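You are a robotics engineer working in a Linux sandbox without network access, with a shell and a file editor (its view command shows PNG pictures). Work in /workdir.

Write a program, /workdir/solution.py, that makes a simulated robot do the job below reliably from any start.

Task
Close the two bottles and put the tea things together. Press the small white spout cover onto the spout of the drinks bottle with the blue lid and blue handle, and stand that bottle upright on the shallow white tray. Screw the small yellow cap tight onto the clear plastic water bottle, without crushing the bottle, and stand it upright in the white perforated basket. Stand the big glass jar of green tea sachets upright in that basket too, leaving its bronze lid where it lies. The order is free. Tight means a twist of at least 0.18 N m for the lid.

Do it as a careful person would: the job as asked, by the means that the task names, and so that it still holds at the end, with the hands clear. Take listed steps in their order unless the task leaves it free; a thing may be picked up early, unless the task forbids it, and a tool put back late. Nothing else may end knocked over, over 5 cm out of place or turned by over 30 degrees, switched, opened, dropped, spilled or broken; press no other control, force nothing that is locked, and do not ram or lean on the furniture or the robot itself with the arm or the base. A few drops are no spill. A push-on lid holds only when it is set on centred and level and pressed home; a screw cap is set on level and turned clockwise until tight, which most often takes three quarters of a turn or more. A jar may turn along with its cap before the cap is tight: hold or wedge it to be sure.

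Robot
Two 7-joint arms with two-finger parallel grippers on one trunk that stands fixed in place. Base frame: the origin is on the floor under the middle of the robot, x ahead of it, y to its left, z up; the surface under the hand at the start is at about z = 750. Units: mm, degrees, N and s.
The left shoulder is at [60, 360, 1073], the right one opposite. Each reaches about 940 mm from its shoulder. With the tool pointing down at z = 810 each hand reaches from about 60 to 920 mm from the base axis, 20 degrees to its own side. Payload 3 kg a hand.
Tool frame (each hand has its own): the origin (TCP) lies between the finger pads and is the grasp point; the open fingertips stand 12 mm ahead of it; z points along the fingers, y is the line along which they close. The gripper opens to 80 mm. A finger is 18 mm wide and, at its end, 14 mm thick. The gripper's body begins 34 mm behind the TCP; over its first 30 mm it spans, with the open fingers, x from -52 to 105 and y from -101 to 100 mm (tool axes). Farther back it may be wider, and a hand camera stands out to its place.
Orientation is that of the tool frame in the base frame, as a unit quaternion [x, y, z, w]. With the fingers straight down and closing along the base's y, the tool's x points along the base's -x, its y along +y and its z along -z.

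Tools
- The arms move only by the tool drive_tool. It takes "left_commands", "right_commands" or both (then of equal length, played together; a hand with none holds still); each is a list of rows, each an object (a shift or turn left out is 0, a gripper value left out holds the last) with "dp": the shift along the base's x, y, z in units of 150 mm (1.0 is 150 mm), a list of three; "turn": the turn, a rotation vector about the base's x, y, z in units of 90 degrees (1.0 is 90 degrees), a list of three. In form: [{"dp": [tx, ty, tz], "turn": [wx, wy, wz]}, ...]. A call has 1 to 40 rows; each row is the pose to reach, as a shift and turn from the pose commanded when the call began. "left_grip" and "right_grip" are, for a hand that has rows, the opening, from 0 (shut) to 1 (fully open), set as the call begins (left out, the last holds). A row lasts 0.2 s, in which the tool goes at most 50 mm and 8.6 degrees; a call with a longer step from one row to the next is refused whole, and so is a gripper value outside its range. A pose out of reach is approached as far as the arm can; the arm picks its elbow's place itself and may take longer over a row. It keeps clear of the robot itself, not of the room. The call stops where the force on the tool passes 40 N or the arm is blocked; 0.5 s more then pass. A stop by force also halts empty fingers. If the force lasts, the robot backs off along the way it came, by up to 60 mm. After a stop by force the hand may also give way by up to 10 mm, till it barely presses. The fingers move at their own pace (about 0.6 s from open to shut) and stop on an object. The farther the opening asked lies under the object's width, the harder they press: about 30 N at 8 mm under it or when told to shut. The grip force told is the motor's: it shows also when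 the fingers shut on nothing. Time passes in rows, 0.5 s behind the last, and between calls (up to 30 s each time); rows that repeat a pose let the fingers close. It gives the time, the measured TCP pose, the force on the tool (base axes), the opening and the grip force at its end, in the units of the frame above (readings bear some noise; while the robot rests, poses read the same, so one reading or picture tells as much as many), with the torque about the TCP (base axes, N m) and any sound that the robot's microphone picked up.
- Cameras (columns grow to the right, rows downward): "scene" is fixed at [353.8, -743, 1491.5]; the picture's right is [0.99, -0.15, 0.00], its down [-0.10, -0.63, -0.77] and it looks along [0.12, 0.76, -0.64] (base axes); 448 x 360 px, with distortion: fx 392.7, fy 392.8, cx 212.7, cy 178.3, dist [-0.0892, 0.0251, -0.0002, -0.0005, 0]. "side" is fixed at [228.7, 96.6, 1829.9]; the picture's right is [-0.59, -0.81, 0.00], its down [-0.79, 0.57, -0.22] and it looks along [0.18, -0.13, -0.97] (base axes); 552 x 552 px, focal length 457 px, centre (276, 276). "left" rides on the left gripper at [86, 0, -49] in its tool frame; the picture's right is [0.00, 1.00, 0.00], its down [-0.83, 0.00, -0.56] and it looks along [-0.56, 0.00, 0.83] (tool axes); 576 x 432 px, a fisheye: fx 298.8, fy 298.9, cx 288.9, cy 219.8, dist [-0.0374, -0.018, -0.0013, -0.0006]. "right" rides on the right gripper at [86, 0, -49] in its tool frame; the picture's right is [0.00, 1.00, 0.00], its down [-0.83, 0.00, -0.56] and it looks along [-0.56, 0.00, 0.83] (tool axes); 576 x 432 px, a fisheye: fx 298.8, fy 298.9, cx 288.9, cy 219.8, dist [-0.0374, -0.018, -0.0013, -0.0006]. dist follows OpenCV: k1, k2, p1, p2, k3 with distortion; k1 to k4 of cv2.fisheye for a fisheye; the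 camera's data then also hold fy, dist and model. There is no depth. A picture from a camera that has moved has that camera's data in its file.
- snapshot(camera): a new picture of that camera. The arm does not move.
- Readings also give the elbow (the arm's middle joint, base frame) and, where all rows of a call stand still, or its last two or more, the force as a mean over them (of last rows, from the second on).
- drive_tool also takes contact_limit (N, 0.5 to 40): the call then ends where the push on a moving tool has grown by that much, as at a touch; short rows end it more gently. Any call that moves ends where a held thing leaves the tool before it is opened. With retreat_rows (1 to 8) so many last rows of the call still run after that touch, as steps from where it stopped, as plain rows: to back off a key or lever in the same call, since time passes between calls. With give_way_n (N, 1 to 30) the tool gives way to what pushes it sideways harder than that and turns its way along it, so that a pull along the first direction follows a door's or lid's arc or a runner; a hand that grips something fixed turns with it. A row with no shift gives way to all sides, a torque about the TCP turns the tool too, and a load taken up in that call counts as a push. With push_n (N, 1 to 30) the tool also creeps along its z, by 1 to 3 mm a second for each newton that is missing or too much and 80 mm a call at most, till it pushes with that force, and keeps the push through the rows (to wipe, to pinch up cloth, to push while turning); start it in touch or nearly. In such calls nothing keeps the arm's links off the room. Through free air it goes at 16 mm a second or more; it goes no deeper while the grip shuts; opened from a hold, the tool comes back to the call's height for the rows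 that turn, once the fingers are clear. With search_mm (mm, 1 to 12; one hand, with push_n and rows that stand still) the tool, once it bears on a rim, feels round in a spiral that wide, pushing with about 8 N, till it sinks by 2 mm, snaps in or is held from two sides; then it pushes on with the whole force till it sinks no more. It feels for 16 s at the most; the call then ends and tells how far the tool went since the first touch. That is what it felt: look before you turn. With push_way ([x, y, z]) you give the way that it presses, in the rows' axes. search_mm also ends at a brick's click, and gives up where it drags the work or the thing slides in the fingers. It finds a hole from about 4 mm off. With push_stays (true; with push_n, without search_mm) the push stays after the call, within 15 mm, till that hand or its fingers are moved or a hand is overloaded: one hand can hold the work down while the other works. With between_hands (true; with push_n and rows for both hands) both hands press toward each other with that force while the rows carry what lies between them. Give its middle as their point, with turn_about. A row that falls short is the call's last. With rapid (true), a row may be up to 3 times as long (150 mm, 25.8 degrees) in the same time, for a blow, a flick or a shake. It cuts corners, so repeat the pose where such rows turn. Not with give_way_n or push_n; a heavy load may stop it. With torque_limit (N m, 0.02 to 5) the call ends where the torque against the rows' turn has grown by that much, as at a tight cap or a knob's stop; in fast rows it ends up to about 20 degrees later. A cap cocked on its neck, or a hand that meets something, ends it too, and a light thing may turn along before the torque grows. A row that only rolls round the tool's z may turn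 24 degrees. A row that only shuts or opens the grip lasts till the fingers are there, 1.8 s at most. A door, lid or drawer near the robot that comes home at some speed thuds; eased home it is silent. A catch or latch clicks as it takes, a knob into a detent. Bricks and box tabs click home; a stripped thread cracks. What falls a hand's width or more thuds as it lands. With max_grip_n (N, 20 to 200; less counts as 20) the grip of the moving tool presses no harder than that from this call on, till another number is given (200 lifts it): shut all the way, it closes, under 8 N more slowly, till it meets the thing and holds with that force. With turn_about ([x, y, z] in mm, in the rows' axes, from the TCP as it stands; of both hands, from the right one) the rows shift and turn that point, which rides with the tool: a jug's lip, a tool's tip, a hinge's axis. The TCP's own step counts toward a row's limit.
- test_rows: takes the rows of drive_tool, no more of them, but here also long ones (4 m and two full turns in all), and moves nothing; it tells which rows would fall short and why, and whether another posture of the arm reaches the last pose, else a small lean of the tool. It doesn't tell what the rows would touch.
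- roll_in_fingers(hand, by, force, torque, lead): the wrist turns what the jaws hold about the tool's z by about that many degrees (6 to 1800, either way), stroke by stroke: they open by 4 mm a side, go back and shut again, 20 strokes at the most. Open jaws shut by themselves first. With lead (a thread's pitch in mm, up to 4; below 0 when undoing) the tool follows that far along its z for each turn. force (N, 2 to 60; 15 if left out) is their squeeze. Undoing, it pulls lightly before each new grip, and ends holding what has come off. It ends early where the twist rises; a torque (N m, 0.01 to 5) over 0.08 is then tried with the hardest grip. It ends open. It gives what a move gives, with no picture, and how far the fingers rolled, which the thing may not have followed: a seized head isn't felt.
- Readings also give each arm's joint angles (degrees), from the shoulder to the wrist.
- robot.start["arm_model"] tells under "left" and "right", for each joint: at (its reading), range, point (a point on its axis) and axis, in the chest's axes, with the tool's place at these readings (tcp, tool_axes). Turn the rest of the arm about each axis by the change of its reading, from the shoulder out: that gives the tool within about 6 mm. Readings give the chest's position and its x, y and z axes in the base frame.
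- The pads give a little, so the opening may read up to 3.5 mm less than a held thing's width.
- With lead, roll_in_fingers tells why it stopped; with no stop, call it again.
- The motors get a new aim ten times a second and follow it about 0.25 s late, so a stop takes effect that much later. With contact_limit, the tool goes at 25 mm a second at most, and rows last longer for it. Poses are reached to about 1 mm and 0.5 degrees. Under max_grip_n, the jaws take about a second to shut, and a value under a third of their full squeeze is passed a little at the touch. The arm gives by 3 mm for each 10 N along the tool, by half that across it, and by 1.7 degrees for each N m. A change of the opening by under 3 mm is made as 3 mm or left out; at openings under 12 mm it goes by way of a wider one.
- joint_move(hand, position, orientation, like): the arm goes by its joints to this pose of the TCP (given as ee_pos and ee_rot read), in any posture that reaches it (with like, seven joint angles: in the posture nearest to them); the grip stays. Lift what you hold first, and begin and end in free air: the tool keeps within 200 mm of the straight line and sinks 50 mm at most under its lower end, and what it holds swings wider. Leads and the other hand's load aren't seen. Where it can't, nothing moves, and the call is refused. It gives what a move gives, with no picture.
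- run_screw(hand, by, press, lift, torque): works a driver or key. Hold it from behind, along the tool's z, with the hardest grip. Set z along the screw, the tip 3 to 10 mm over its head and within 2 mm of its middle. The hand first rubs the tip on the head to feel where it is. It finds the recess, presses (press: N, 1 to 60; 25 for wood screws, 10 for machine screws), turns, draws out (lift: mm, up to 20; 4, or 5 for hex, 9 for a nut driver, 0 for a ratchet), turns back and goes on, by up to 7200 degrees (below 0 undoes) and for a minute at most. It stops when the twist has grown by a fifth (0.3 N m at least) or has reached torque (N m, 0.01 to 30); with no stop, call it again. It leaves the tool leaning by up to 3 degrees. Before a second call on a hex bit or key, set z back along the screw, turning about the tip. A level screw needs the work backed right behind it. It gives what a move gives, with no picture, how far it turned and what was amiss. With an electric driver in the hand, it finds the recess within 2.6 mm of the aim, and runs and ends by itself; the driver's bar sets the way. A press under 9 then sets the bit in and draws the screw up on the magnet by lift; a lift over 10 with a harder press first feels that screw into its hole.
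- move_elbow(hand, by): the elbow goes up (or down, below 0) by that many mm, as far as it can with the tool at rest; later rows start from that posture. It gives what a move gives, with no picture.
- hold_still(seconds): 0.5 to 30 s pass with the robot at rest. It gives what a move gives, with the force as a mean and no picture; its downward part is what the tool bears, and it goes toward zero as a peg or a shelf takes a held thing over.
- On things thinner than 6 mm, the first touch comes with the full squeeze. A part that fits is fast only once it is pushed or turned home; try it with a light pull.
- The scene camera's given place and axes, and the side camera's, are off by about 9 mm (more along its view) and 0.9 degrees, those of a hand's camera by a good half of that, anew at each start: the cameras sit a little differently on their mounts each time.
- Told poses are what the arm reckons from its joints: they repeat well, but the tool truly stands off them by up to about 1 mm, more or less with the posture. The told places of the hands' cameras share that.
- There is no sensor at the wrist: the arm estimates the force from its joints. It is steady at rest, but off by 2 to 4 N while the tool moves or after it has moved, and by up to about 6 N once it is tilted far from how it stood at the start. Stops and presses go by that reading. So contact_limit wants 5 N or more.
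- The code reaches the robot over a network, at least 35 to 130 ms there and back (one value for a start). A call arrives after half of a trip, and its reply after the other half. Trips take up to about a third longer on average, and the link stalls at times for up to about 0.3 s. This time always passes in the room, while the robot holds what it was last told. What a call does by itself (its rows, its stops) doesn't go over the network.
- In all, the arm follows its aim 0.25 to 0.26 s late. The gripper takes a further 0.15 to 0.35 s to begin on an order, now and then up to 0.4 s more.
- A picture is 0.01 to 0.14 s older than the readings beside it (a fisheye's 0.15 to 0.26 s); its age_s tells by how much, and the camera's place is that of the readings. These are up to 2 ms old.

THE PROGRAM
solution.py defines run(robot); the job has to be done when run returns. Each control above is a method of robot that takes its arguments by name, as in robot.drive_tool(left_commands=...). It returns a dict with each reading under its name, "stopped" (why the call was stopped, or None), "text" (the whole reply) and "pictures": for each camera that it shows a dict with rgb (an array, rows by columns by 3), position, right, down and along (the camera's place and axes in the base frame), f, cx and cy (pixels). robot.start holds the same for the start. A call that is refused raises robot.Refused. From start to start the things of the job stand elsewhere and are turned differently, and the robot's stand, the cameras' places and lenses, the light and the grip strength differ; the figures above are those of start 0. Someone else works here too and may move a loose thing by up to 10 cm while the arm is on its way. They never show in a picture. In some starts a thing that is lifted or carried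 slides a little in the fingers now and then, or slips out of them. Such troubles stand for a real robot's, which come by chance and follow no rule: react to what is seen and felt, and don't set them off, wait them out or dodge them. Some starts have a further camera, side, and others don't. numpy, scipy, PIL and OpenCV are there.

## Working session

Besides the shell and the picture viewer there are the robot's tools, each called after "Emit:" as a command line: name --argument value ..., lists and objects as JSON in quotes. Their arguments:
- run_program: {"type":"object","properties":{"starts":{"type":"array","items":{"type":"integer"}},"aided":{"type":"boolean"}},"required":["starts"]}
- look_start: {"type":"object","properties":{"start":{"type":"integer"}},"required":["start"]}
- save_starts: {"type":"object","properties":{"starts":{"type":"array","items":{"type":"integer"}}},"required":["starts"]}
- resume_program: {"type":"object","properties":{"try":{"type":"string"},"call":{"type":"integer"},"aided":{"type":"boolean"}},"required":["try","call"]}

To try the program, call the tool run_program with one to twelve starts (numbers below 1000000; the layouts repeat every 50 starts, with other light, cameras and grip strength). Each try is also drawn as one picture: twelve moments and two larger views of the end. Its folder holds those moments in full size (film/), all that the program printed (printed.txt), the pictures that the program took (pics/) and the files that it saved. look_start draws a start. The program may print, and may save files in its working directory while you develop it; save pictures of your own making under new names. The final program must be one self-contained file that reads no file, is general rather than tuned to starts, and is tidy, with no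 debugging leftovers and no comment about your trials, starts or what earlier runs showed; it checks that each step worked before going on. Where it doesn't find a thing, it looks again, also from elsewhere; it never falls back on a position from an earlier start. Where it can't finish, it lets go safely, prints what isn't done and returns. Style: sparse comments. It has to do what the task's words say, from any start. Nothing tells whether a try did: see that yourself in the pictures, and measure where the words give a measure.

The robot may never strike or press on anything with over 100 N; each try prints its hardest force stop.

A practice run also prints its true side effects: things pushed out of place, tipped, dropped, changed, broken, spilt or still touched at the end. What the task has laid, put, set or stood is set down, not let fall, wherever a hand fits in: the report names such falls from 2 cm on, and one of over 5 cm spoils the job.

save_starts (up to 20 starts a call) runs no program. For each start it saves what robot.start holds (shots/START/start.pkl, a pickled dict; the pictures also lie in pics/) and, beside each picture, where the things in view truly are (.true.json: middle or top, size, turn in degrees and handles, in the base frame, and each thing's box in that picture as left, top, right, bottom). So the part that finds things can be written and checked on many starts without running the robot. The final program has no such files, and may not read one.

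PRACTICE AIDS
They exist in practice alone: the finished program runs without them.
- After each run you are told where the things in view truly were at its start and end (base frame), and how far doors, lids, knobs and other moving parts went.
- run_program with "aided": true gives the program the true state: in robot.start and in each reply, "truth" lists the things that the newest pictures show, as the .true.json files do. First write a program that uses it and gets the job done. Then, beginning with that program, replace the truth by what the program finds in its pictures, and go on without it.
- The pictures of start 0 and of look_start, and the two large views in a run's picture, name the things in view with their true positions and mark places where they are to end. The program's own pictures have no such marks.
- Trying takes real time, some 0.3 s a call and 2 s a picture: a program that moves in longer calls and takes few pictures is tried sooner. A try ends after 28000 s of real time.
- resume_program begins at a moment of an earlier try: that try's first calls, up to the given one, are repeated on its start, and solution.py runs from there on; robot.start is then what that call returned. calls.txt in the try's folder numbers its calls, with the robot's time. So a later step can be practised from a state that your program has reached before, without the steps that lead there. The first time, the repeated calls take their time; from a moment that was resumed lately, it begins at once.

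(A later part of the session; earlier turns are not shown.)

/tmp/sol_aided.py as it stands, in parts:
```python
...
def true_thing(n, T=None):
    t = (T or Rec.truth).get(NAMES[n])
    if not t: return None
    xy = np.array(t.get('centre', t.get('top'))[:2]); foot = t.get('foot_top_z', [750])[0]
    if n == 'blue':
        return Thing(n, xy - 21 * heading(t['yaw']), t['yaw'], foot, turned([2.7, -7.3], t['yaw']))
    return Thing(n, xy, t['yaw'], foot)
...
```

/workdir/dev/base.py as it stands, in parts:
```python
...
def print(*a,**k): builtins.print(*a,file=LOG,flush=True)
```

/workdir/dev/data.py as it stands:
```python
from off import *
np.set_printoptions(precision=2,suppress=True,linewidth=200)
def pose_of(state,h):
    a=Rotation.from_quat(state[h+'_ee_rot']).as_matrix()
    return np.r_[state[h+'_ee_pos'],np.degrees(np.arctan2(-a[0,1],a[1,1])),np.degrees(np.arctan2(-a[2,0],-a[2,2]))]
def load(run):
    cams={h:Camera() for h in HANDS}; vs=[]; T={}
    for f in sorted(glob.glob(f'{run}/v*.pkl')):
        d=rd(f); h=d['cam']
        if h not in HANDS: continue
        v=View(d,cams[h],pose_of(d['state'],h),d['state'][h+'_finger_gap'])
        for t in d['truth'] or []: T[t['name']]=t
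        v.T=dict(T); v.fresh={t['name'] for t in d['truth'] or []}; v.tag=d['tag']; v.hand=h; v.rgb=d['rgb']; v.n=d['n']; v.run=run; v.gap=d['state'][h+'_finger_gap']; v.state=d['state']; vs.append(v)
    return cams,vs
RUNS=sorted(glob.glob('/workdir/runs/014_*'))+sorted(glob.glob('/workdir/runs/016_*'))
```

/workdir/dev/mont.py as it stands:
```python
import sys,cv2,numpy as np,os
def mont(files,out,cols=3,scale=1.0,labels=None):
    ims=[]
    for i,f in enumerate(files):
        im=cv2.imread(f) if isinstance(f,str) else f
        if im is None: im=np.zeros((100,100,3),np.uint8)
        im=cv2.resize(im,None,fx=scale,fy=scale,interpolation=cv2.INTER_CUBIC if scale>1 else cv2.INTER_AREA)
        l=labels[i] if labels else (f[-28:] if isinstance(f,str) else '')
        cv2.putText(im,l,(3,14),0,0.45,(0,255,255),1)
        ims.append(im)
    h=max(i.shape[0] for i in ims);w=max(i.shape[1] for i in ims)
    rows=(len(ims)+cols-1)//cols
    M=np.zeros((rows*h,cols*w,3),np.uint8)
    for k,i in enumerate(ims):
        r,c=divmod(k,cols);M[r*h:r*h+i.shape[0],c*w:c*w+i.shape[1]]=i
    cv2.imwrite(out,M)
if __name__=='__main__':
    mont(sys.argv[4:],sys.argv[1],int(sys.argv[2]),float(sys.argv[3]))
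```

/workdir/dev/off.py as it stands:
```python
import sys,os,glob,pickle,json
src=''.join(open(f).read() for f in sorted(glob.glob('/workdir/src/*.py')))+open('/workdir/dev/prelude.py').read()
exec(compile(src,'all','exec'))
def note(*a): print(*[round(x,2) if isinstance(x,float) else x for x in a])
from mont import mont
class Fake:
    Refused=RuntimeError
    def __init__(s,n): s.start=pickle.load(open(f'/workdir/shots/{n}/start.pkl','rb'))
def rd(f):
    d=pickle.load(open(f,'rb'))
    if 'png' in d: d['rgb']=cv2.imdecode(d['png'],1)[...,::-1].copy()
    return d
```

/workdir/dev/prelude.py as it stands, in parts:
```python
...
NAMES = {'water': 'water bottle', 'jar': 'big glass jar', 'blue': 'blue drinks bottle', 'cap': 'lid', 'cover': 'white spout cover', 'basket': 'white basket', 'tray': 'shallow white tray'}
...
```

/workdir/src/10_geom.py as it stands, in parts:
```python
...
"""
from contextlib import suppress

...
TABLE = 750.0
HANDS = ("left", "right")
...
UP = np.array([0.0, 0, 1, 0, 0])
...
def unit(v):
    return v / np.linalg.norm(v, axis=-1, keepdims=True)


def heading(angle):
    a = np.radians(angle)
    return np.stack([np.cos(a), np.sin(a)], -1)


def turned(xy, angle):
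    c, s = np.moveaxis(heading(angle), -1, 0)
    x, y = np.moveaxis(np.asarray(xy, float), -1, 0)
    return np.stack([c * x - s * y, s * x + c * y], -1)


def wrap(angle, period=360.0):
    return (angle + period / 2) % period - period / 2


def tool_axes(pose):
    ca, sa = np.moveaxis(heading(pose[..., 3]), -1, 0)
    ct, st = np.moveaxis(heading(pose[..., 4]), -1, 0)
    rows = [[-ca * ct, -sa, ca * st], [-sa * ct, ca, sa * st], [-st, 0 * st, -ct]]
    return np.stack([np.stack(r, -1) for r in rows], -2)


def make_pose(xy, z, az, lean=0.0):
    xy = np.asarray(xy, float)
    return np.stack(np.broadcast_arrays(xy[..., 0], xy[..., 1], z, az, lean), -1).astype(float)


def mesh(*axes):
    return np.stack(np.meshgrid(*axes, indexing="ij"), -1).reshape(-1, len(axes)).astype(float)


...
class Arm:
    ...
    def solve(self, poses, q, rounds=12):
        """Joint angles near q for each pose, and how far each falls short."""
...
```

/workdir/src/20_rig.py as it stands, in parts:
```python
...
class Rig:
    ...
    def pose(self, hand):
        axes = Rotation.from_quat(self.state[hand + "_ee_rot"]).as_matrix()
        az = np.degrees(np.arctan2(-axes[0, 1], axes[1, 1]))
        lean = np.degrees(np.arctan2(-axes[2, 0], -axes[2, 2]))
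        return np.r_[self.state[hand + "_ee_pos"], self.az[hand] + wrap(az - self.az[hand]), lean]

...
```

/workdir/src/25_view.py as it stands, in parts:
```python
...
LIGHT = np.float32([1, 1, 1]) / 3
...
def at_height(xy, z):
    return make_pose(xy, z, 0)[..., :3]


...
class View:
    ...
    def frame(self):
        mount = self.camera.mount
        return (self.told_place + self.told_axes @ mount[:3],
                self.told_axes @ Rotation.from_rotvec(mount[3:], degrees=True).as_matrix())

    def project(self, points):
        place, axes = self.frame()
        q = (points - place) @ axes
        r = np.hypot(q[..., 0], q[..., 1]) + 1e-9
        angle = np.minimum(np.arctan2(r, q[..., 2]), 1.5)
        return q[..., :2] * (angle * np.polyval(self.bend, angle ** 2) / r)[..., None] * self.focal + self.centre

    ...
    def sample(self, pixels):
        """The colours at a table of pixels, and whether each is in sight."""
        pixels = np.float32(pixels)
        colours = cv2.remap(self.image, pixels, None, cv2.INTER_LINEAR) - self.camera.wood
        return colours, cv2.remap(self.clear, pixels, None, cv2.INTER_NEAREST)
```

View /workdir/view/a.png

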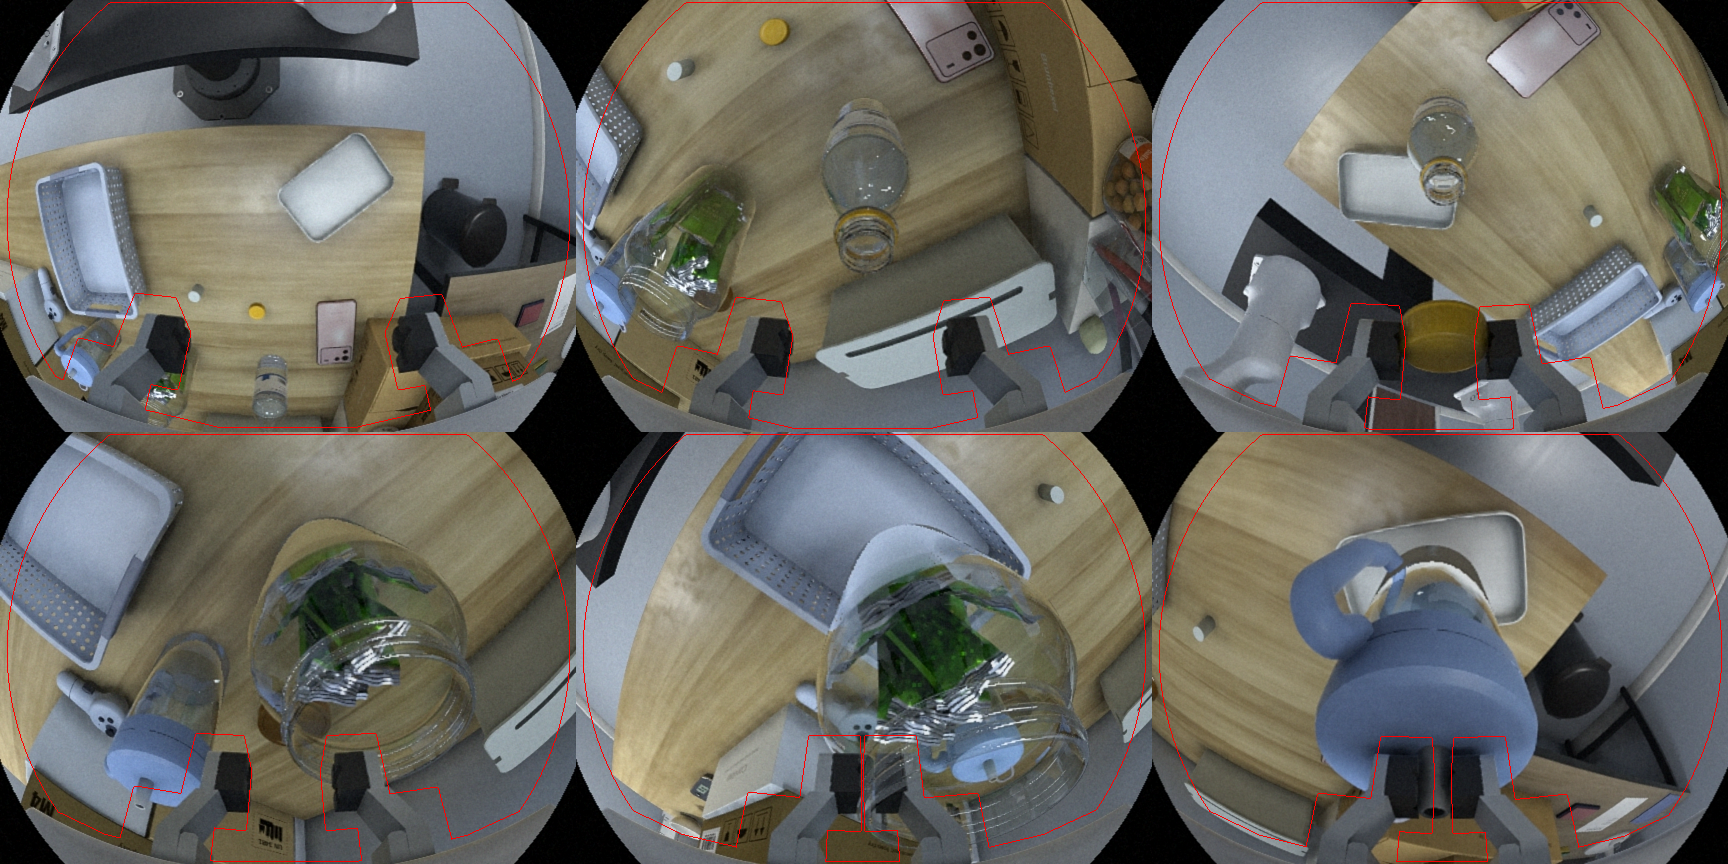

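```bash
cd /workdir; cat > /tmp/e.py <<'E'
import sys; sys.path.insert(0,'/workdir/dev')
from data import *
cams,vs=load('runs/016_start3')
v=vs[0]
for x,y in[(200,200),(250,250),(300,280),(380,260),(170,150),(256,311),(335,190),(85,230)]: print(x,y,v.rgb[y-1:y+2,x-1:x+2].mean((0,1)))
print(v.rgb.dtype, v.image.shape, np.exp(v.image[200,200]))
ims=[]
for run in RUNS[:6]:
    cams,vs=load(run); v=[v for v in vs if v.tag=='survey'][0]
    c=v.image@COOL; c-=np.median(c[100:250,150:400]); ims.append(cv2.applyColorMap(np.uint8(np.clip(c*160+128,0,255)),cv2.COLORMAP_TURBO))
mont(ims,'view/a.png',3,1.0)
E
python3 /tmp/e.py
```

```text
200 200 [162.67 155.11 129.11]
250 250 [157.22 147.   120.56]
300 280 [159.44 152.11 121.78]
380 260 [159.   148.33 115.89]
170 150 [146.   137.56 108.56]
256 311 [205.   173.33  50.56]
335 190 [206.33 216.67 223.22]
85 230 [158.   175.67 203.44]
uint8 (432, 576, 3) [171.22 163.85 138.75]
```

View /workdir/view/a.png

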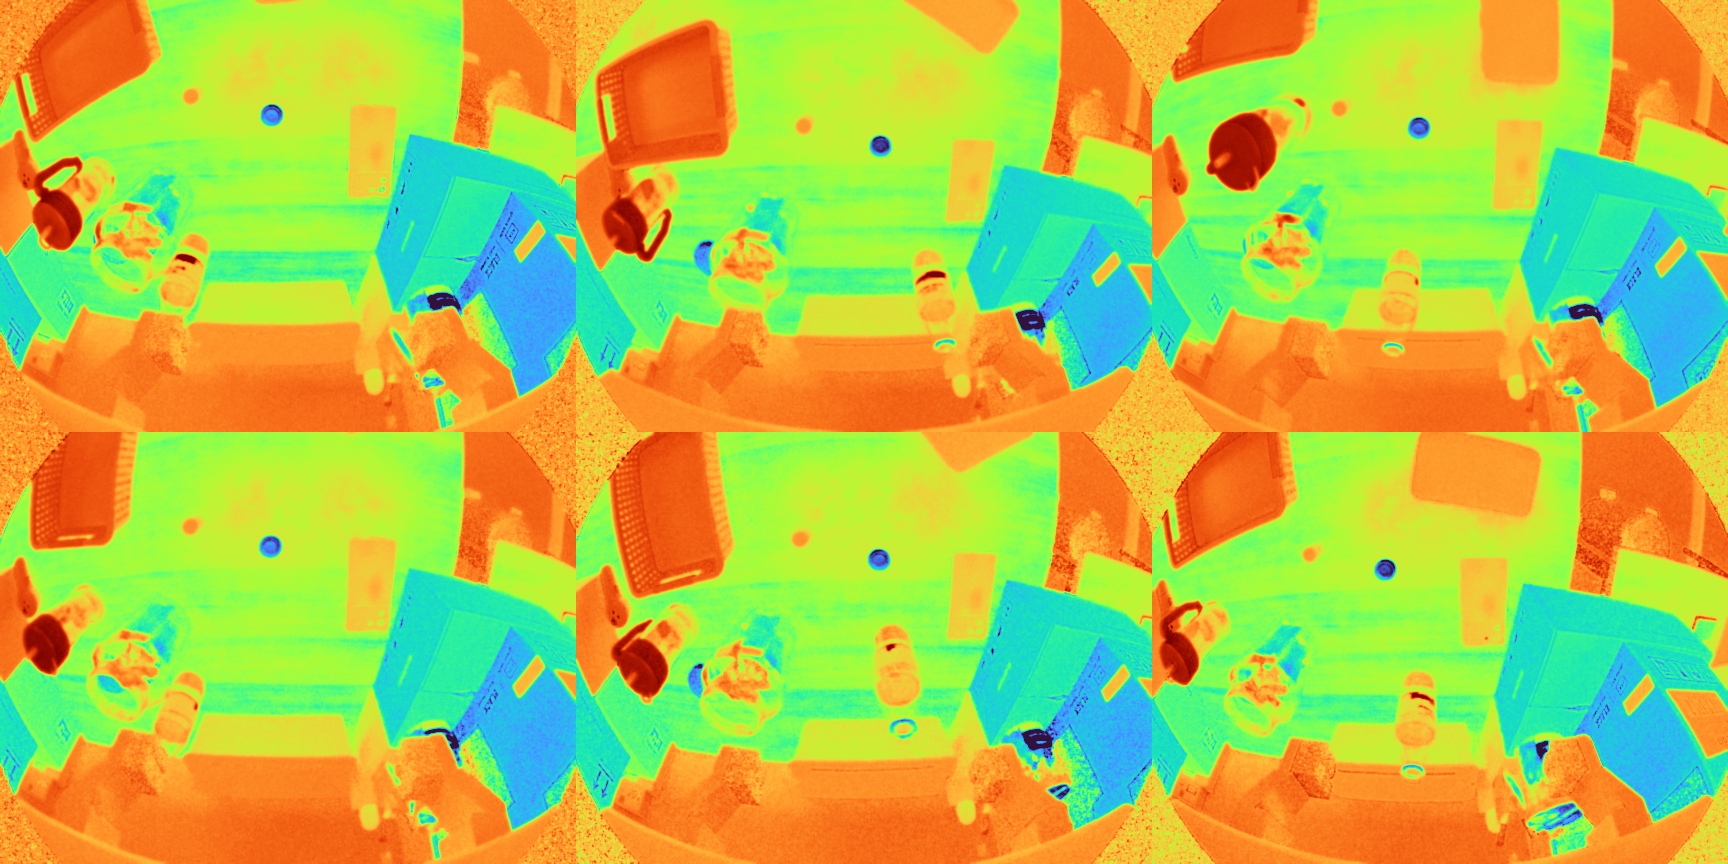

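```bash
cd /workdir; cat >> src/25_view.py <<'E'


class Chart:
    """A level grid over the work area, onto which pictures are laid."""

    def __init__(self, step):
        self.step = step
        self.xy = np.stack(np.meshgrid(np.arange(130, 1100, step), np.arange(-640, 640, step), indexing="ij"), -1)

    def lay(self, view, z):
        """The view's colours at height z, and how well it sees each cell (0 to 1)."""
        points = at_height(self.xy, z)
        colours, seen = view.sample(view.project(points))
        ray = points - view.frame()[0]
        return colours, seen * np.clip(500 * -ray[..., 2] / (ray ** 2).sum(-1), 0, 1).astype(np.float32) ** 2

    def blend(self, views, z, measure):
        """The mean over the views of a measure of colour at height z."""
        total = weight = 0
        for view in views:
            colours, seen = self.lay(view, z)
            total, weight = total + measure(colours) * seen, weight + seen
        return total / (weight + 0.3)


def grain_matches(views, search, half=14):
    """Patches of the table top that two views share: (views, rays, weights)."""
    chart, grains, usable = Chart(1.5), [], []
    for view in views:
        colours, seen = chart.lay(view, TABLE)
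        light = colours @ LIGHT
        grains.append(np.tanh((cv2.GaussianBlur(light, (0, 0), 0.8) - cv2.GaussianBlur(light, (0, 0), 4)) / 0.03))
        usable.append(cv2.erode(seen, np.ones((2 * half + 1,) * 2)) > 0.2)
    wide, found = half + search, []
    for r, c in mesh(*(np.arange(wide, n - wide, 2 * half) for n in light.shape)).astype(int):
        for i, j in combinations([k for k, mask in enumerate(usable) if mask[r, c]], 2):
            fit = cv2.matchTemplate(grains[j][r - wide:r + wide + 1, c - wide:c + wide + 1],
                                    grains[i][r - half:r + half + 1, c - half:c + half + 1], cv2.TM_CCOEFF_NORMED)
            _, peak, _, (v, u) = cv2.minMaxLoc(fit)
            if peak < 0.7 or not (0 < u < 2 * search and 0 < v < 2 * search):
                continue
            q = fit[u - 1:u + 2, v - 1:v + 2].astype(float)
            skew = (q[0, 2] + q[2, 0] - q[0, 0] - q[2, 2]) / 4
            bend = np.array([[2 * peak - q[0, 1] - q[2, 1], skew], [skew, 2 * peak - q[1, 0] - q[1, 2]]])
            sharpness, ways = np.linalg.eigh(bend)
            if sharpness[0] > 1e-4:
                shift = np.linalg.solve(bend, [(q[2, 1] - q[0, 1]) / 2, (q[1, 2] - q[1, 0]) / 2])
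                spots = chart.xy[r, c] + [[0, 0], chart.step * (shift + (u, v) - search)]
                rays = [(at_height(s, TABLE) - views[k].frame()[0]) @ views[k].frame()[1] for s, k in zip(spots, (i, j))]
                found.append(((i, j), rays, (ways * np.sqrt(sharpness / (1.02 - peak))).T))
    return [np.array(column) for column in zip(*found)]


def calibrate(views):
    """Set the cameras' mounts so that all views agree on the grain of the table top."""
    cameras = list(dict.fromkeys(view.camera for view in views))
    doubt = np.tile([4, 4, 4, 0.4, 0.4, 0.4], len(cameras))

    def misfit(x, scale):
        for camera, mount in zip(cameras, (x * doubt).reshape(-1, 6)):
            camera.mount = mount
        place, axes = (np.array(c)[pairs] for c in zip(*(view.frame() for view in views)))
        way = (axes @ rays[..., None])[..., 0]
        spots = place[..., :2] + way[..., :2] * (TABLE - place[..., 2:]) / way[..., 2:]
        error = (weights @ (spots[:, 0] - spots[:, 1])[..., None]).ravel() / scale
        return np.r_[np.sign(error) * np.sqrt(np.log1p(error ** 2)), x]

    x = np.concatenate([camera.mount for camera in cameras]) / doubt
    for search, scales in ((14, (6, 3, 1.5)), (4, (1, 0.6))):
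        pairs, rays, weights = grain_matches(views, search)
        for scale in scales:
            x = least_squares(misfit, x, args=(scale,), ftol=1e-5).x
        misfit(x, 1)
E
sed -i 's/^from contextlib import suppress/from contextlib import suppress\nfrom itertools import combinations/' src/10_geom.py
cat >> dev/data.py <<'E'
def ready(run,force=False):
    cams,vs=load(run); f=run+'/cal.pk'
    sv=[v for v in vs if v.tag in('first','survey')]
    T=sv[-1].T; d=np.round((true_thing('jar',T).xy-[705,-38.5])/50)*50
    for v in vs: v.shift=d
    if force or not os.path.exists(f):
        calibrate(sv)
        G=at_height(mesh(np.arange(300,800,10),np.arange(-300,300,10))+d,750)
        for h in HANDS:
            out=[]
            for v in sv:
                if v.hand==h: c,ok=v.sample(v.project(G)[None]); out.append(c[ok>0])
            cams[h].wood=np.median(np.concatenate(out),0)
        pickle.dump({h:(c.mount,c.wood) for h,c in cams.items()},open(f,'wb'))
    for h,(m,w) in pickle.load(open(f,'rb')).items(): cams[h].mount=m; cams[h].wood=w
    return cams,vs
E
cat > /tmp/e.py <<'E'
import sys,time; sys.path.insert(0,'/workdir/dev')
from data import *
for run in RUNS:
    t=time.time(); cams,vs=ready(run,True); print(run[-10:],*[c.mount for c in cams.values()],round(time.time()-t,1))
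E
python3 /tmp/e.py
```

```text
014_start0 [-2.55  1.07  2.33  0.26 -0.36  0.03] [ 0.76 -0.27 -0.73 -0.65  0.47 -0.21] 9.0
14_start17 [-0.86 -2.94 -7.99 -0.19 -0.08  0.04] [-0.56  5.95 -3.97 -0.07  0.52  0.37] 8.7
016_start1 [-0.48 -3.07  0.26 -0.06  0.23 -0.39] [ 4.43 -2.49  2.51 -0.1   0.49 -0.56] 8.7
016_start2 [ 5.64  5.44  4.    0.49 -0.72 -0.32] [-0.77 -1.2  -5.46 -0.15  0.08  0.1 ] 8.5
016_start3 [-0.64 -2.98 -5.21 -0.15  0.2  -0.03] [ 2.61 -1.22  0.15  0.3   0.23  0.3 ] 8.1
016_start4 [ 1.35 -0.12 -3.87 -0.02  0.22  0.15] [ 0.57  2.97  4.77 -0.26 -0.13  0.14] 7.7
016_start5 [-1.99 -3.47 -0.96 -0.39  0.53 -0.35] [-4.29  5.07  0.57  0.33  0.21 -0.16] 7.4
016_start6 [ 4.83  3.37  0.18  0.15 -0.09 -0.2 ] [ -2.59   3.98 -15.54   0.25   0.33   0.36] 7.5
016_start7 [ 0.29 -2.16 -2.25  0.   -0.09 -0.45] [ 2.63 -1.84 -8.71  0.32 -0.43 -0.24] 7.5
016_start8 [ 2.31  6.37 12.1  -0.08 -0.24 -0.27] [  0.68   3.26 -10.9   -0.21  -0.6    0.04] 7.6
```

```bash
cd /workdir; cat > /tmp/e.py <<'E'
import sys,time; sys.path.insert(0,'/workdir/dev')
from data import *
ims=[];lab=[]
for run in RUNS:
    cams,vs=ready(run)
    for h in HANDS:
        v=[v for v in vs if v.hand==h and v.tag=='first'][0]
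        g=np.stack(np.meshgrid([9.],np.arange(24,-24,-0.25),np.arange(-66,66,0.25),indexing='ij'),-1)[0][...,[0,2,1]]
        uv=np.float32(v.project(v.pose[:3]+g@tool_axes(v.pose).T))
        im=cv2.remap(v.rgb[...,::-1].copy(),uv,None,cv2.INTER_CUBIC); im=np.uint8(np.clip(im*1.6,0,255))
        for y in(-40,40): cv2.line(im,(int((y+66)*4),0),(int((y+66)*4),200),(0,0,255),1)
        cv2.line(im,(0,48),(600,48),(0,0,255),1)
        ims.append(im); lab.append(run[-7:]+h)
mont(ims,'view/a.png',3,1.0,lab)
E
python3 /tmp/e.py
```

```text
(no output)
```

View /workdir/view/a.png

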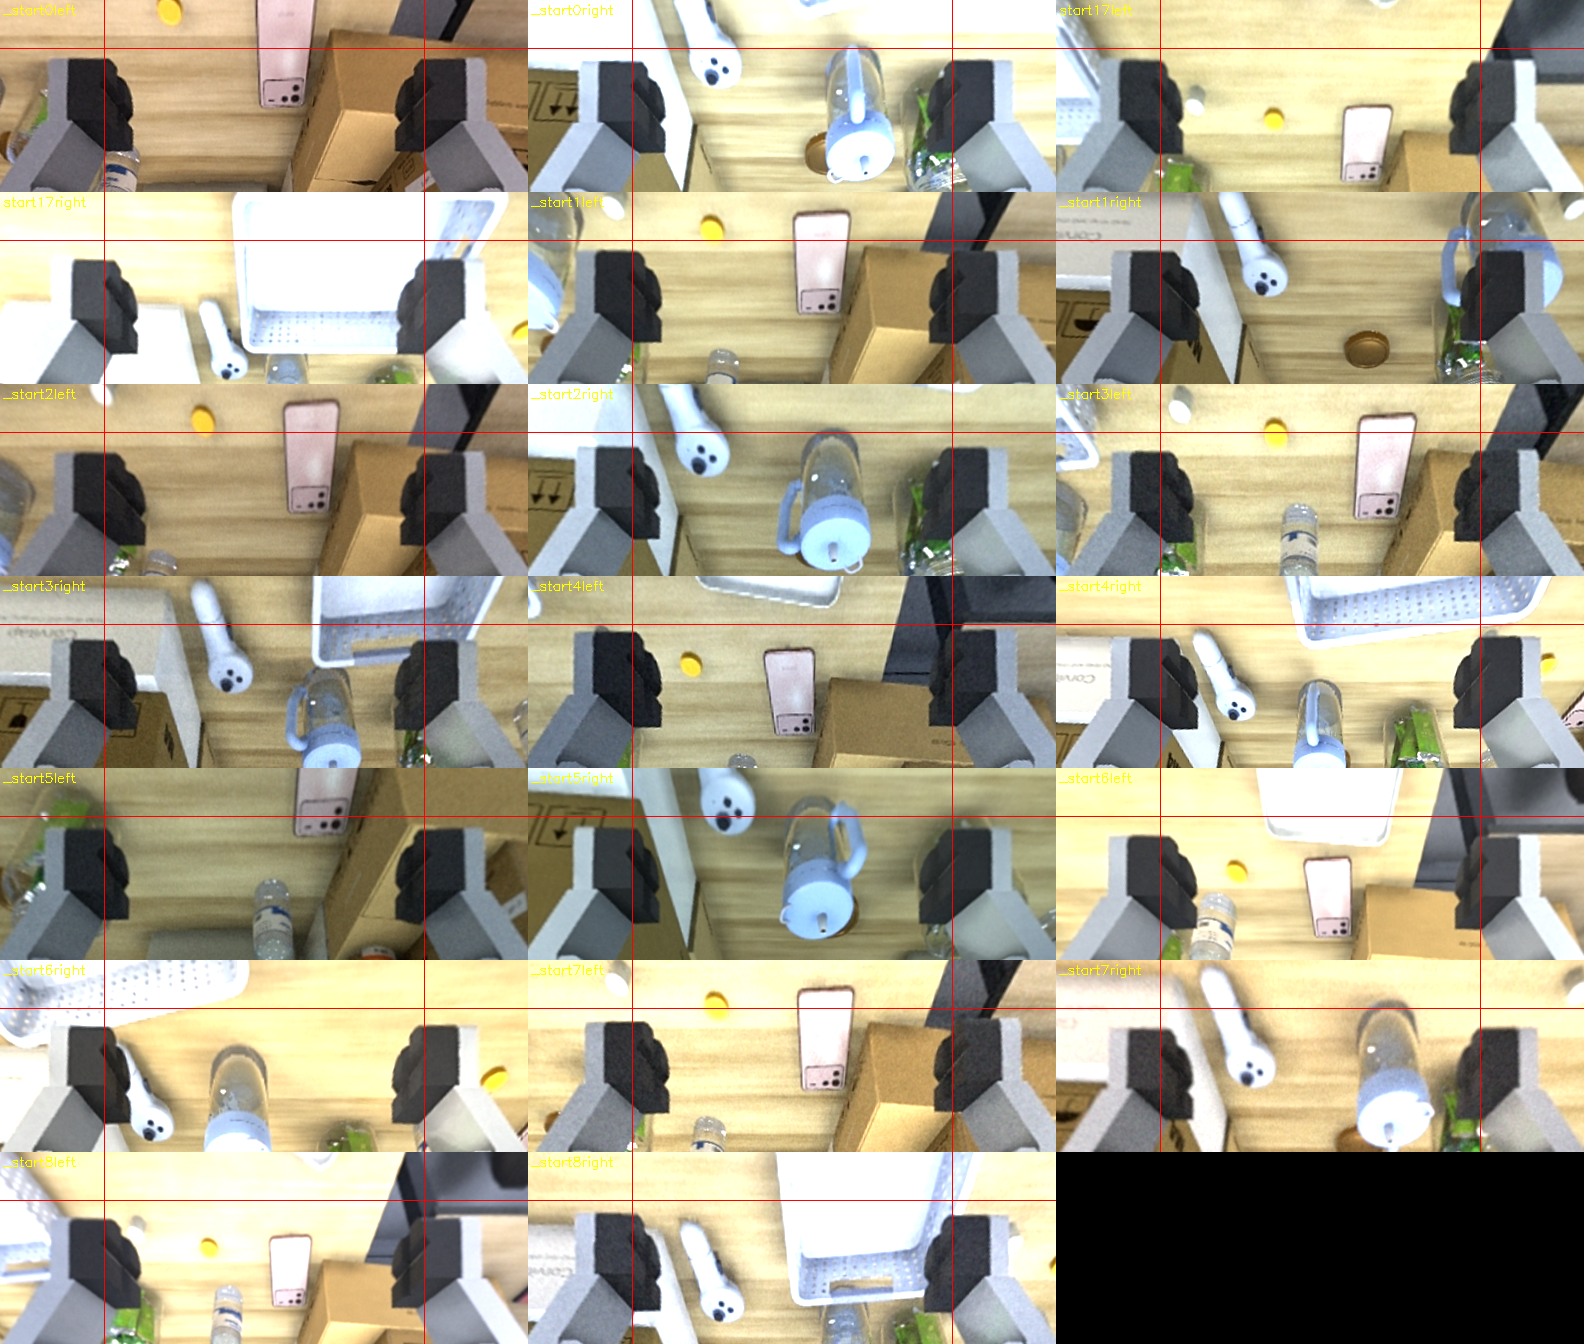

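```bash
cd /workdir; cat > src/27_outline.py <<'E'


# How an edge shows: (colour measure that is higher inside it, whether it may as well be lower).
YELLOWER, COOLER = (-4 * COOL, False), (8 * COOL, False)
WHITER, WARMER = (6 * COOL + 4 * LIGHT, False), (-8 * COOL, False)
DRAWN = (10 * LIGHT, True)


def own_axes(pose):
    """A thing's pose is given like a hand's, but its z points up."""
    return tool_axes(pose) * [-1, 1, -1]


def hoop(radius, z, angles=np.arange(0, 360, 8.0), flare=0.0):
    """Points of a level circle, the way along it and the way out of it."""
    return at_height(radius * heading(angles), z), at_height(heading(angles + 90), 0), at_height(heading(angles), flare)


def drum(eye, radius, low, high, ends=(True, True)):
    """The outline of an upright cylinder as the eye sees it."""
    toward = np.degrees(np.arctan2(eye[1], eye[0]))
    half = np.degrees(np.arccos(min(1, radius / np.hypot(*eye[:2]))))
    angles = np.arange(0, 360, 8.0)
    facing = np.abs(wrap(angles - toward)) < half
    parts = [hoop(radius, z, angles[facing != (flare * (eye[2] - z) > 0)], flare)
             for z, flare, wanted in zip((low, high), (-1, 1), ends) if wanted]
    if half > 0:
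        angles, z = mesh((toward - half, toward + half), np.arange(low + 1, high, 0.14 * radius)).T
        points, _, out = hoop(radius, z, angles)
        parts.append((points, 0 * points + (0, 0, 1), out))
    return tuple(np.concatenate(column) for column in zip(*parts))


def border(length, width, z, corner=25):
    """The straight sides of a level rectangle."""
    parts = []
    for angle, reach, side in zip((0, 90, 180, 270), (length, width) * 2, (width, length) * 2):
        points, along, out = hoop(reach / 2, z, np.full(int(side / 10), float(angle)))
        parts.append((points + along * np.linspace(-1, 1, len(points))[:, None] * (side / 2 - corner), along, out))
    return tuple(np.concatenate(column) for column in zip(*parts))


def support(views, shape, poses, blur=0.0):
    """How well the pictures show the shape's edges at each pose: 0 for not at all, up to 1."""
    middle = poses[len(poses) // 2]
    axes, total, count = own_axes(middle), 0, 0
    for view in views:
        eye = view.frame()[0]
        for (points, along, out), (measure, either) in shape((eye - middle[:3]) @ axes):
            here = middle[:3] + points @ axes.T
            pixels = view.project(here)
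            seen = view.sample(pixels[None])[1][0] > 0
            if not seen.any():
                continue
            along, out = (view.project(here + v @ axes.T)[seen] - pixels[seen] for v in (along, out))
            along = unit(along)
            across = turned(along, 90)
            across *= np.sign((across * out).sum(1))[:, None]
            reach = np.maximum(1.2, 0.7 * blur * view.focal[0] / np.linalg.norm(here[seen] - eye, axis=1))[:, None]
            pixels = view.project(poses[:, None, :3] + points[seen] @ own_axes(poses).transpose(0, 2, 1))
            step, stray = ((view.sample(pixels - reach * v)[0] - view.sample(pixels + reach * v)[0]) @ measure
                           for v in (across, along))
            total = total + (((abs(step) if either else step) - abs(stray)) / (abs(step) + abs(stray) + 1)).sum(1)
            count += seen.sum()
    return total / (count + 8) + np.zeros(len(poses))


def align(views, shape, pose, span):
    """The pose within the span that the pictures support best, and its support."""
    pose, span = np.array(pose, float), np.array(span, float)
    n = {0: 1, 1: 8, 2: 8, 3: 4}.get(np.count_nonzero(span), 3)
    while True:
        poses = pose + mesh(*(np.linspace(-s, s, 2 * n + 1) if s else (0,) for s in span))
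        blur = span[:3].max() / n
        scores = support(views, shape, poses, blur)
        pose = poses[scores.argmax()]
        if blur < 0.2:
            return pose, scores.max()
        span *= min(0.5, 2 / n)
        n = min(n, 4)
E
cat > /tmp/e.py <<'E'
import sys,time; sys.path.insert(0,'/workdir/dev')
from data import *
D=[ready(r)[1] for r in RUNS]
allv=[v for vs in D for v in vs]
def tp(v,n):
    t=true_thing(n,v.T); return make_pose(t.xy,t.foot,t.yaw)
def capped(v): return true_thing('cap',v.T).foot>940 and np.linalg.norm(true_thing('cap',v.T).xy-true_thing('water',v.T).xy)<3 and true_thing('cap',v.T).foot<958
def rz(sel,n,R,Z,kind,part):
    M=np.zeros((len(Z),len(R)))
    ang=np.arange(0,360,8.)
    for v in sel:
        p=tp(v,n); eye=(v.frame()[0]-p[:3])@own_axes(p); tw=np.degrees(np.arctan2(eye[1],eye[0]))
        a=ang[(abs(wrap(ang-tw))<70) if part=='near' else (abs(wrap(ang-tw))>=70)]
        for j,r in enumerate(R):
            M[:,j]+=support([v],lambda e:[(hoop(r,Z[len(Z)//2],a),kind)],p+UP*(Z-Z[len(Z)//2])[:,None])
    M/=len(sel); i,j=np.unravel_index(abs(M).argmax(),M.shape)
    im=cv2.applyColorMap(np.uint8(np.clip(M/abs(M).max()*127+128,0,255))[::-1],cv2.COLORMAP_TURBO); s=int(400/len(Z))
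    im=cv2.resize(im,None,fx=s,fy=s,interpolation=0)
    for k,z in enumerate(Z[::-1]):
        if z%10==0: cv2.putText(im,str(int(z)),(0,k*s+s),0,0.35,(0,0,0),1)
    for k,r in enumerate(R):
        if r%10==0: cv2.putText(im,'|'+str(int(r)),(k*s,im.shape[0]-3),0,0.35,(0,0,0),1)
    return im,f'{n} {part} r{R[j]} z{Z[i]} {M[i,j]:.2f}'
out=[]
for part in('near','far'):
    out.append(rz([v for v in allv if v.tag=='look_jar' and NAMES['jar'] in v.fresh],'jar',np.arange(30,70,1.),np.arange(140,210,1.),DRAWN,part))
    out.append(rz([v for v in allv if v.tag=='look_blue' and NAMES['blue'] in v.fresh],'blue',np.arange(30,52,1.),np.arange(130,180,1.),COOLER,part))
    out.append(rz([v for v in allv if v.tag=='look_blue' and NAMES['blue'] in v.fresh],'blue',np.arange(30,52,1.),np.arange(130,180,1.),DRAWN,part))
    sel=[v for v in allv if v.tag=='look_water' and not capped(v) and NAMES['water'] in v.fresh]
    out.append(rz(sel,'water',np.arange(6,24,.5),np.arange(188,220,.5),YELLOWER,part))
    out.append(rz(sel,'water',np.arange(6,24,.5),np.arange(188,220,.5),DRAWN,part))
    out.append(rz([v for v in allv if v.tag=='look_water' and capped(v)],'water',np.arange(6,24,.5),np.arange(190,225,.5),YELLOWER,part))
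mont([o[0] for o in out],'view/a.png',6,1.0,[o[1] for o in out]); print([o[1] for o in out])
E
time python3 /tmp/e.py
```

```text
['jar near r62.0 z140.0 0.23', 'blue near r44.0 z133.0 0.23', 'blue near r44.0 z130.0 0.17', 'water near r12.5 z199.0 -0.31', 'water near r13.5 z198.5 0.22', 'water near r15.0 z198.5 0.32', 'jar far r41.0 z176.0 0.21', 'blue far r43.0 z167.0 0.31', 'blue far r43.0 z167.0 0.18', 'water far r13.5 z198.5 -0.26', 'water far r12.5 z213.5 0.20', 'water far r15.0 z216.5 0.29']
real	0m16.694s
user	0m14.917s
sys	0m1.927s
```

View /workdir/view/a.png

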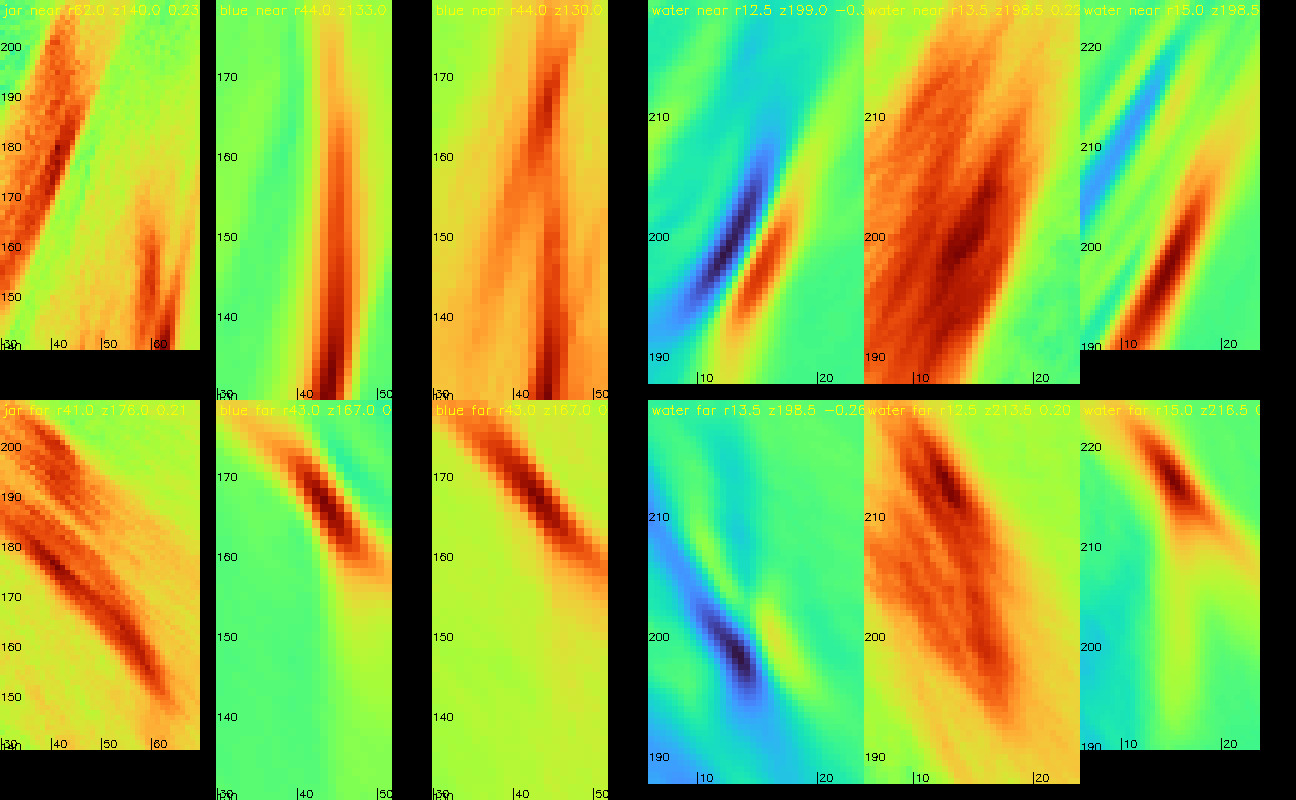

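```bash
cd /workdir; cat > dev/shapes.py <<'E'
from data import *
def near(eye,half=100): 
    return np.degrees(np.arctan2(eye[1],eye[0]))+np.arange(-half,half+1,8.)
SH={
 'water':lambda e,a=15.5,b=198.5,c=13.5,d=201,f=12.5,g=213.5:[(hoop(a,b,near(e),-1),YELLOWER),(hoop(c,d,near(e,80)),(-YELLOWER[0],False)),(hoop(f,g),DRAWN)],
 'capped':lambda e,a=15.3,b=198.5,c=216.5:[(drum(e,a,b,c),YELLOWER)],
 'cap':lambda e,a=15.5,b=0,c=12.5:[(drum(e,a,b,c),YELLOWER)],
 'cover':lambda e,a=11.5,b=0,c=31:[(drum(e,a,b,c),COOLER)],
 'blue':lambda e,a=43.5,b=133,c=167:[(drum(e,a,b,c),COOLER)],
 'spout':lambda e,a=6,b=171,c=193:[(drum(e,a,b,c),WARMER)],
 'jar':lambda e,a=41.5,b=176.5,c=41,d=198,f=62.5,g=150:[(hoop(a,b),DRAWN),(hoop(c,d),DRAWN),(drum(e,f,10,g,(False,True)),DRAWN)],
 'basket':lambda e,a=287,b=199,c=81:[(border(a,b,c),WHITER)],
 'tray':lambda e,a=170,b=110,c=22:[(border(a,b,c),WHITER)],
}
D=[ready(r)[1] for r in RUNS]
allv=[v for vs in D for v in vs]
def tp(v,n):
    t=true_thing({'capped':'water','spout':'blue'}.get(n,n),v.T); return make_pose(t.xy+(t.grip if n=='spout' else 0),t.foot,t.yaw)
def capped(v): return 940<true_thing('cap',v.T).foot<958 and np.linalg.norm(true_thing('cap',v.T).xy-true_thing('water',v.T).xy)<3
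def covered(v): return 915<true_thing('cover',v.T).foot<930
def sel(n):
    if n=='water': return [v for v in allv if v.tag=='look_water' and not capped(v) and NAMES['water'] in v.fresh]
    if n=='capped': return [v for v in allv if v.tag=='look_water' and capped(v)]
    if n=='spout': return [v for v in allv if v.tag=='look_blue' and not covered(v)]
    return [v for v in allv if v.tag=='look_'+n and NAMES[n] in v.fresh and not ('start4' in v.run and n=='cap' and v.n>50)]
def draw(v,shape,p,im=None,col=(0,0,255),s=1):
    im=cv2.resize(v.rgb[...,::-1],None,fx=s,fy=s,interpolation=cv2.INTER_CUBIC) if im is None else im
    A=own_axes(p)
    for (P,_,_),_ in shape((v.frame()[0]-p[:3])@A):
        for u in v.project(p[:3]+P@A.T): cv2.circle(im,tuple(np.int32(((u+0.5)*s-0.5)*16)),8,col,-1,cv2.LINE_AA,4)
    return im
def crop(v,shape,p,size=220,**k):
    A=own_axes(p); U=np.concatenate([v.project(p[:3]+P@A.T) for (P,_,_),_ in shape((v.frame()[0]-p[:3])@A)])
    c=(U.min(0)+U.max(0))/2; w=(U.max(0)-U.min(0)).max()*1.3+10; s=size/w
    im=draw(v,shape,p,s=s,**k); return cv2.getRectSubPix(im,(size,size),tuple(map(float,c*s)))
def test(n,shape=None,span=10,show=False,neg=False,vs=None):
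    rng=np.random.default_rng(0); shape=shape or SH[n]; E=[];S=[];N=[];ims=[];lab=[]
    for v in vs or sel(n):
        p=tp(v,n); q,s=align([v],shape,p+np.r_[rng.uniform(-.7,.7,2)*span,0,0,0],(span,span,0,0,0))
        q,s=align([v],shape,q,(1,1,0,0,0))
        E.append(turned((q-p)[:2],-v.pose[3])); S.append(s)
        if neg: N.append(align([v],shape,p+np.r_[heading(rng.uniform(0,360))*rng.uniform(40,100),0,0,0],(span,span,0,0,0))[1])
        if show: ims.append(crop(v,shape,q)); lab.append(f'{v.run[-2:]}/{v.n} {s:.2f} {E[-1][0]:.1f} {E[-1][1]:.1f}')
    E=np.array(E); 
    if show: 
        o=np.argsort(S); o=np.r_[o[:8],np.argsort(-np.linalg.norm(E,axis=1))[:8],o[-8:]]; mont([ims[i] for i in o],f'view/{n}.png',8,1.0,[lab[i] for i in o])
    print(n,len(E),'bias',np.median(E,0),'sd',E.std(0),'max',abs(E).max(0),'sup',np.percentile(S,[0,10,50,100]),'neg',np.percentile(N,[50,90,100]) if neg else '')
    return np.mean(S)
E
cat > /tmp/e.py <<'E'
import sys,time; sys.path.insert(0,'/workdir/dev')
from shapes import *
for n in ('water','capped','cap','cover','blue','spout','jar'): test(n,show=True,neg=True,span=4 if n=='spout' else 10)
E
time python3 /tmp/e.py; python3 dev/mont.py view/a.png 1 0.9 view/water.png view/jar.png
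```

```text
water 66 bias [0.03 0.35] sd [2.51 1.45] max [15.82  6.91] sup [0.06 0.31 0.37 0.49] neg [0.04 0.08 0.18]
capped 28 bias [0.41 0.38] sd [1.03 1.05] max [2.64 2.73] sup [0.46 0.48 0.5  0.54] neg [0.   0.03 0.04]
cap 18 bias [0.28 0.3 ] sd [0.8  0.74] max [2.15 1.78] sup [0.47 0.49 0.52 0.55] neg [-0.01  0.01  0.01]
cover 16 bias [1.29 0.73] sd [1.21 0.98] max [3.9 2.7] sup [0.29 0.33 0.43 0.48] neg [-0.02  0.    0.04]
blue 51 bias [-0.81  0.29] sd [1.46 1.13] max [3.86 2.6 ] sup [0.24 0.39 0.48 0.55] neg [-0.02  0.02  0.04]
spout 46 bias [-0.59  0.31] sd [2.34 1.26] max [10.46  2.7 ] sup [0.   0.31 0.41 0.47] neg [-0.01  0.07  0.14]
jar 24 bias [2.72 0.37] sd [1.87 1.69] max [8.3  4.35] sup [0.16 0.21 0.24 0.3 ] neg [0.07 0.1  0.15]
real	0m14.884s
user	0m13.030s
sys	0m2.145s
```

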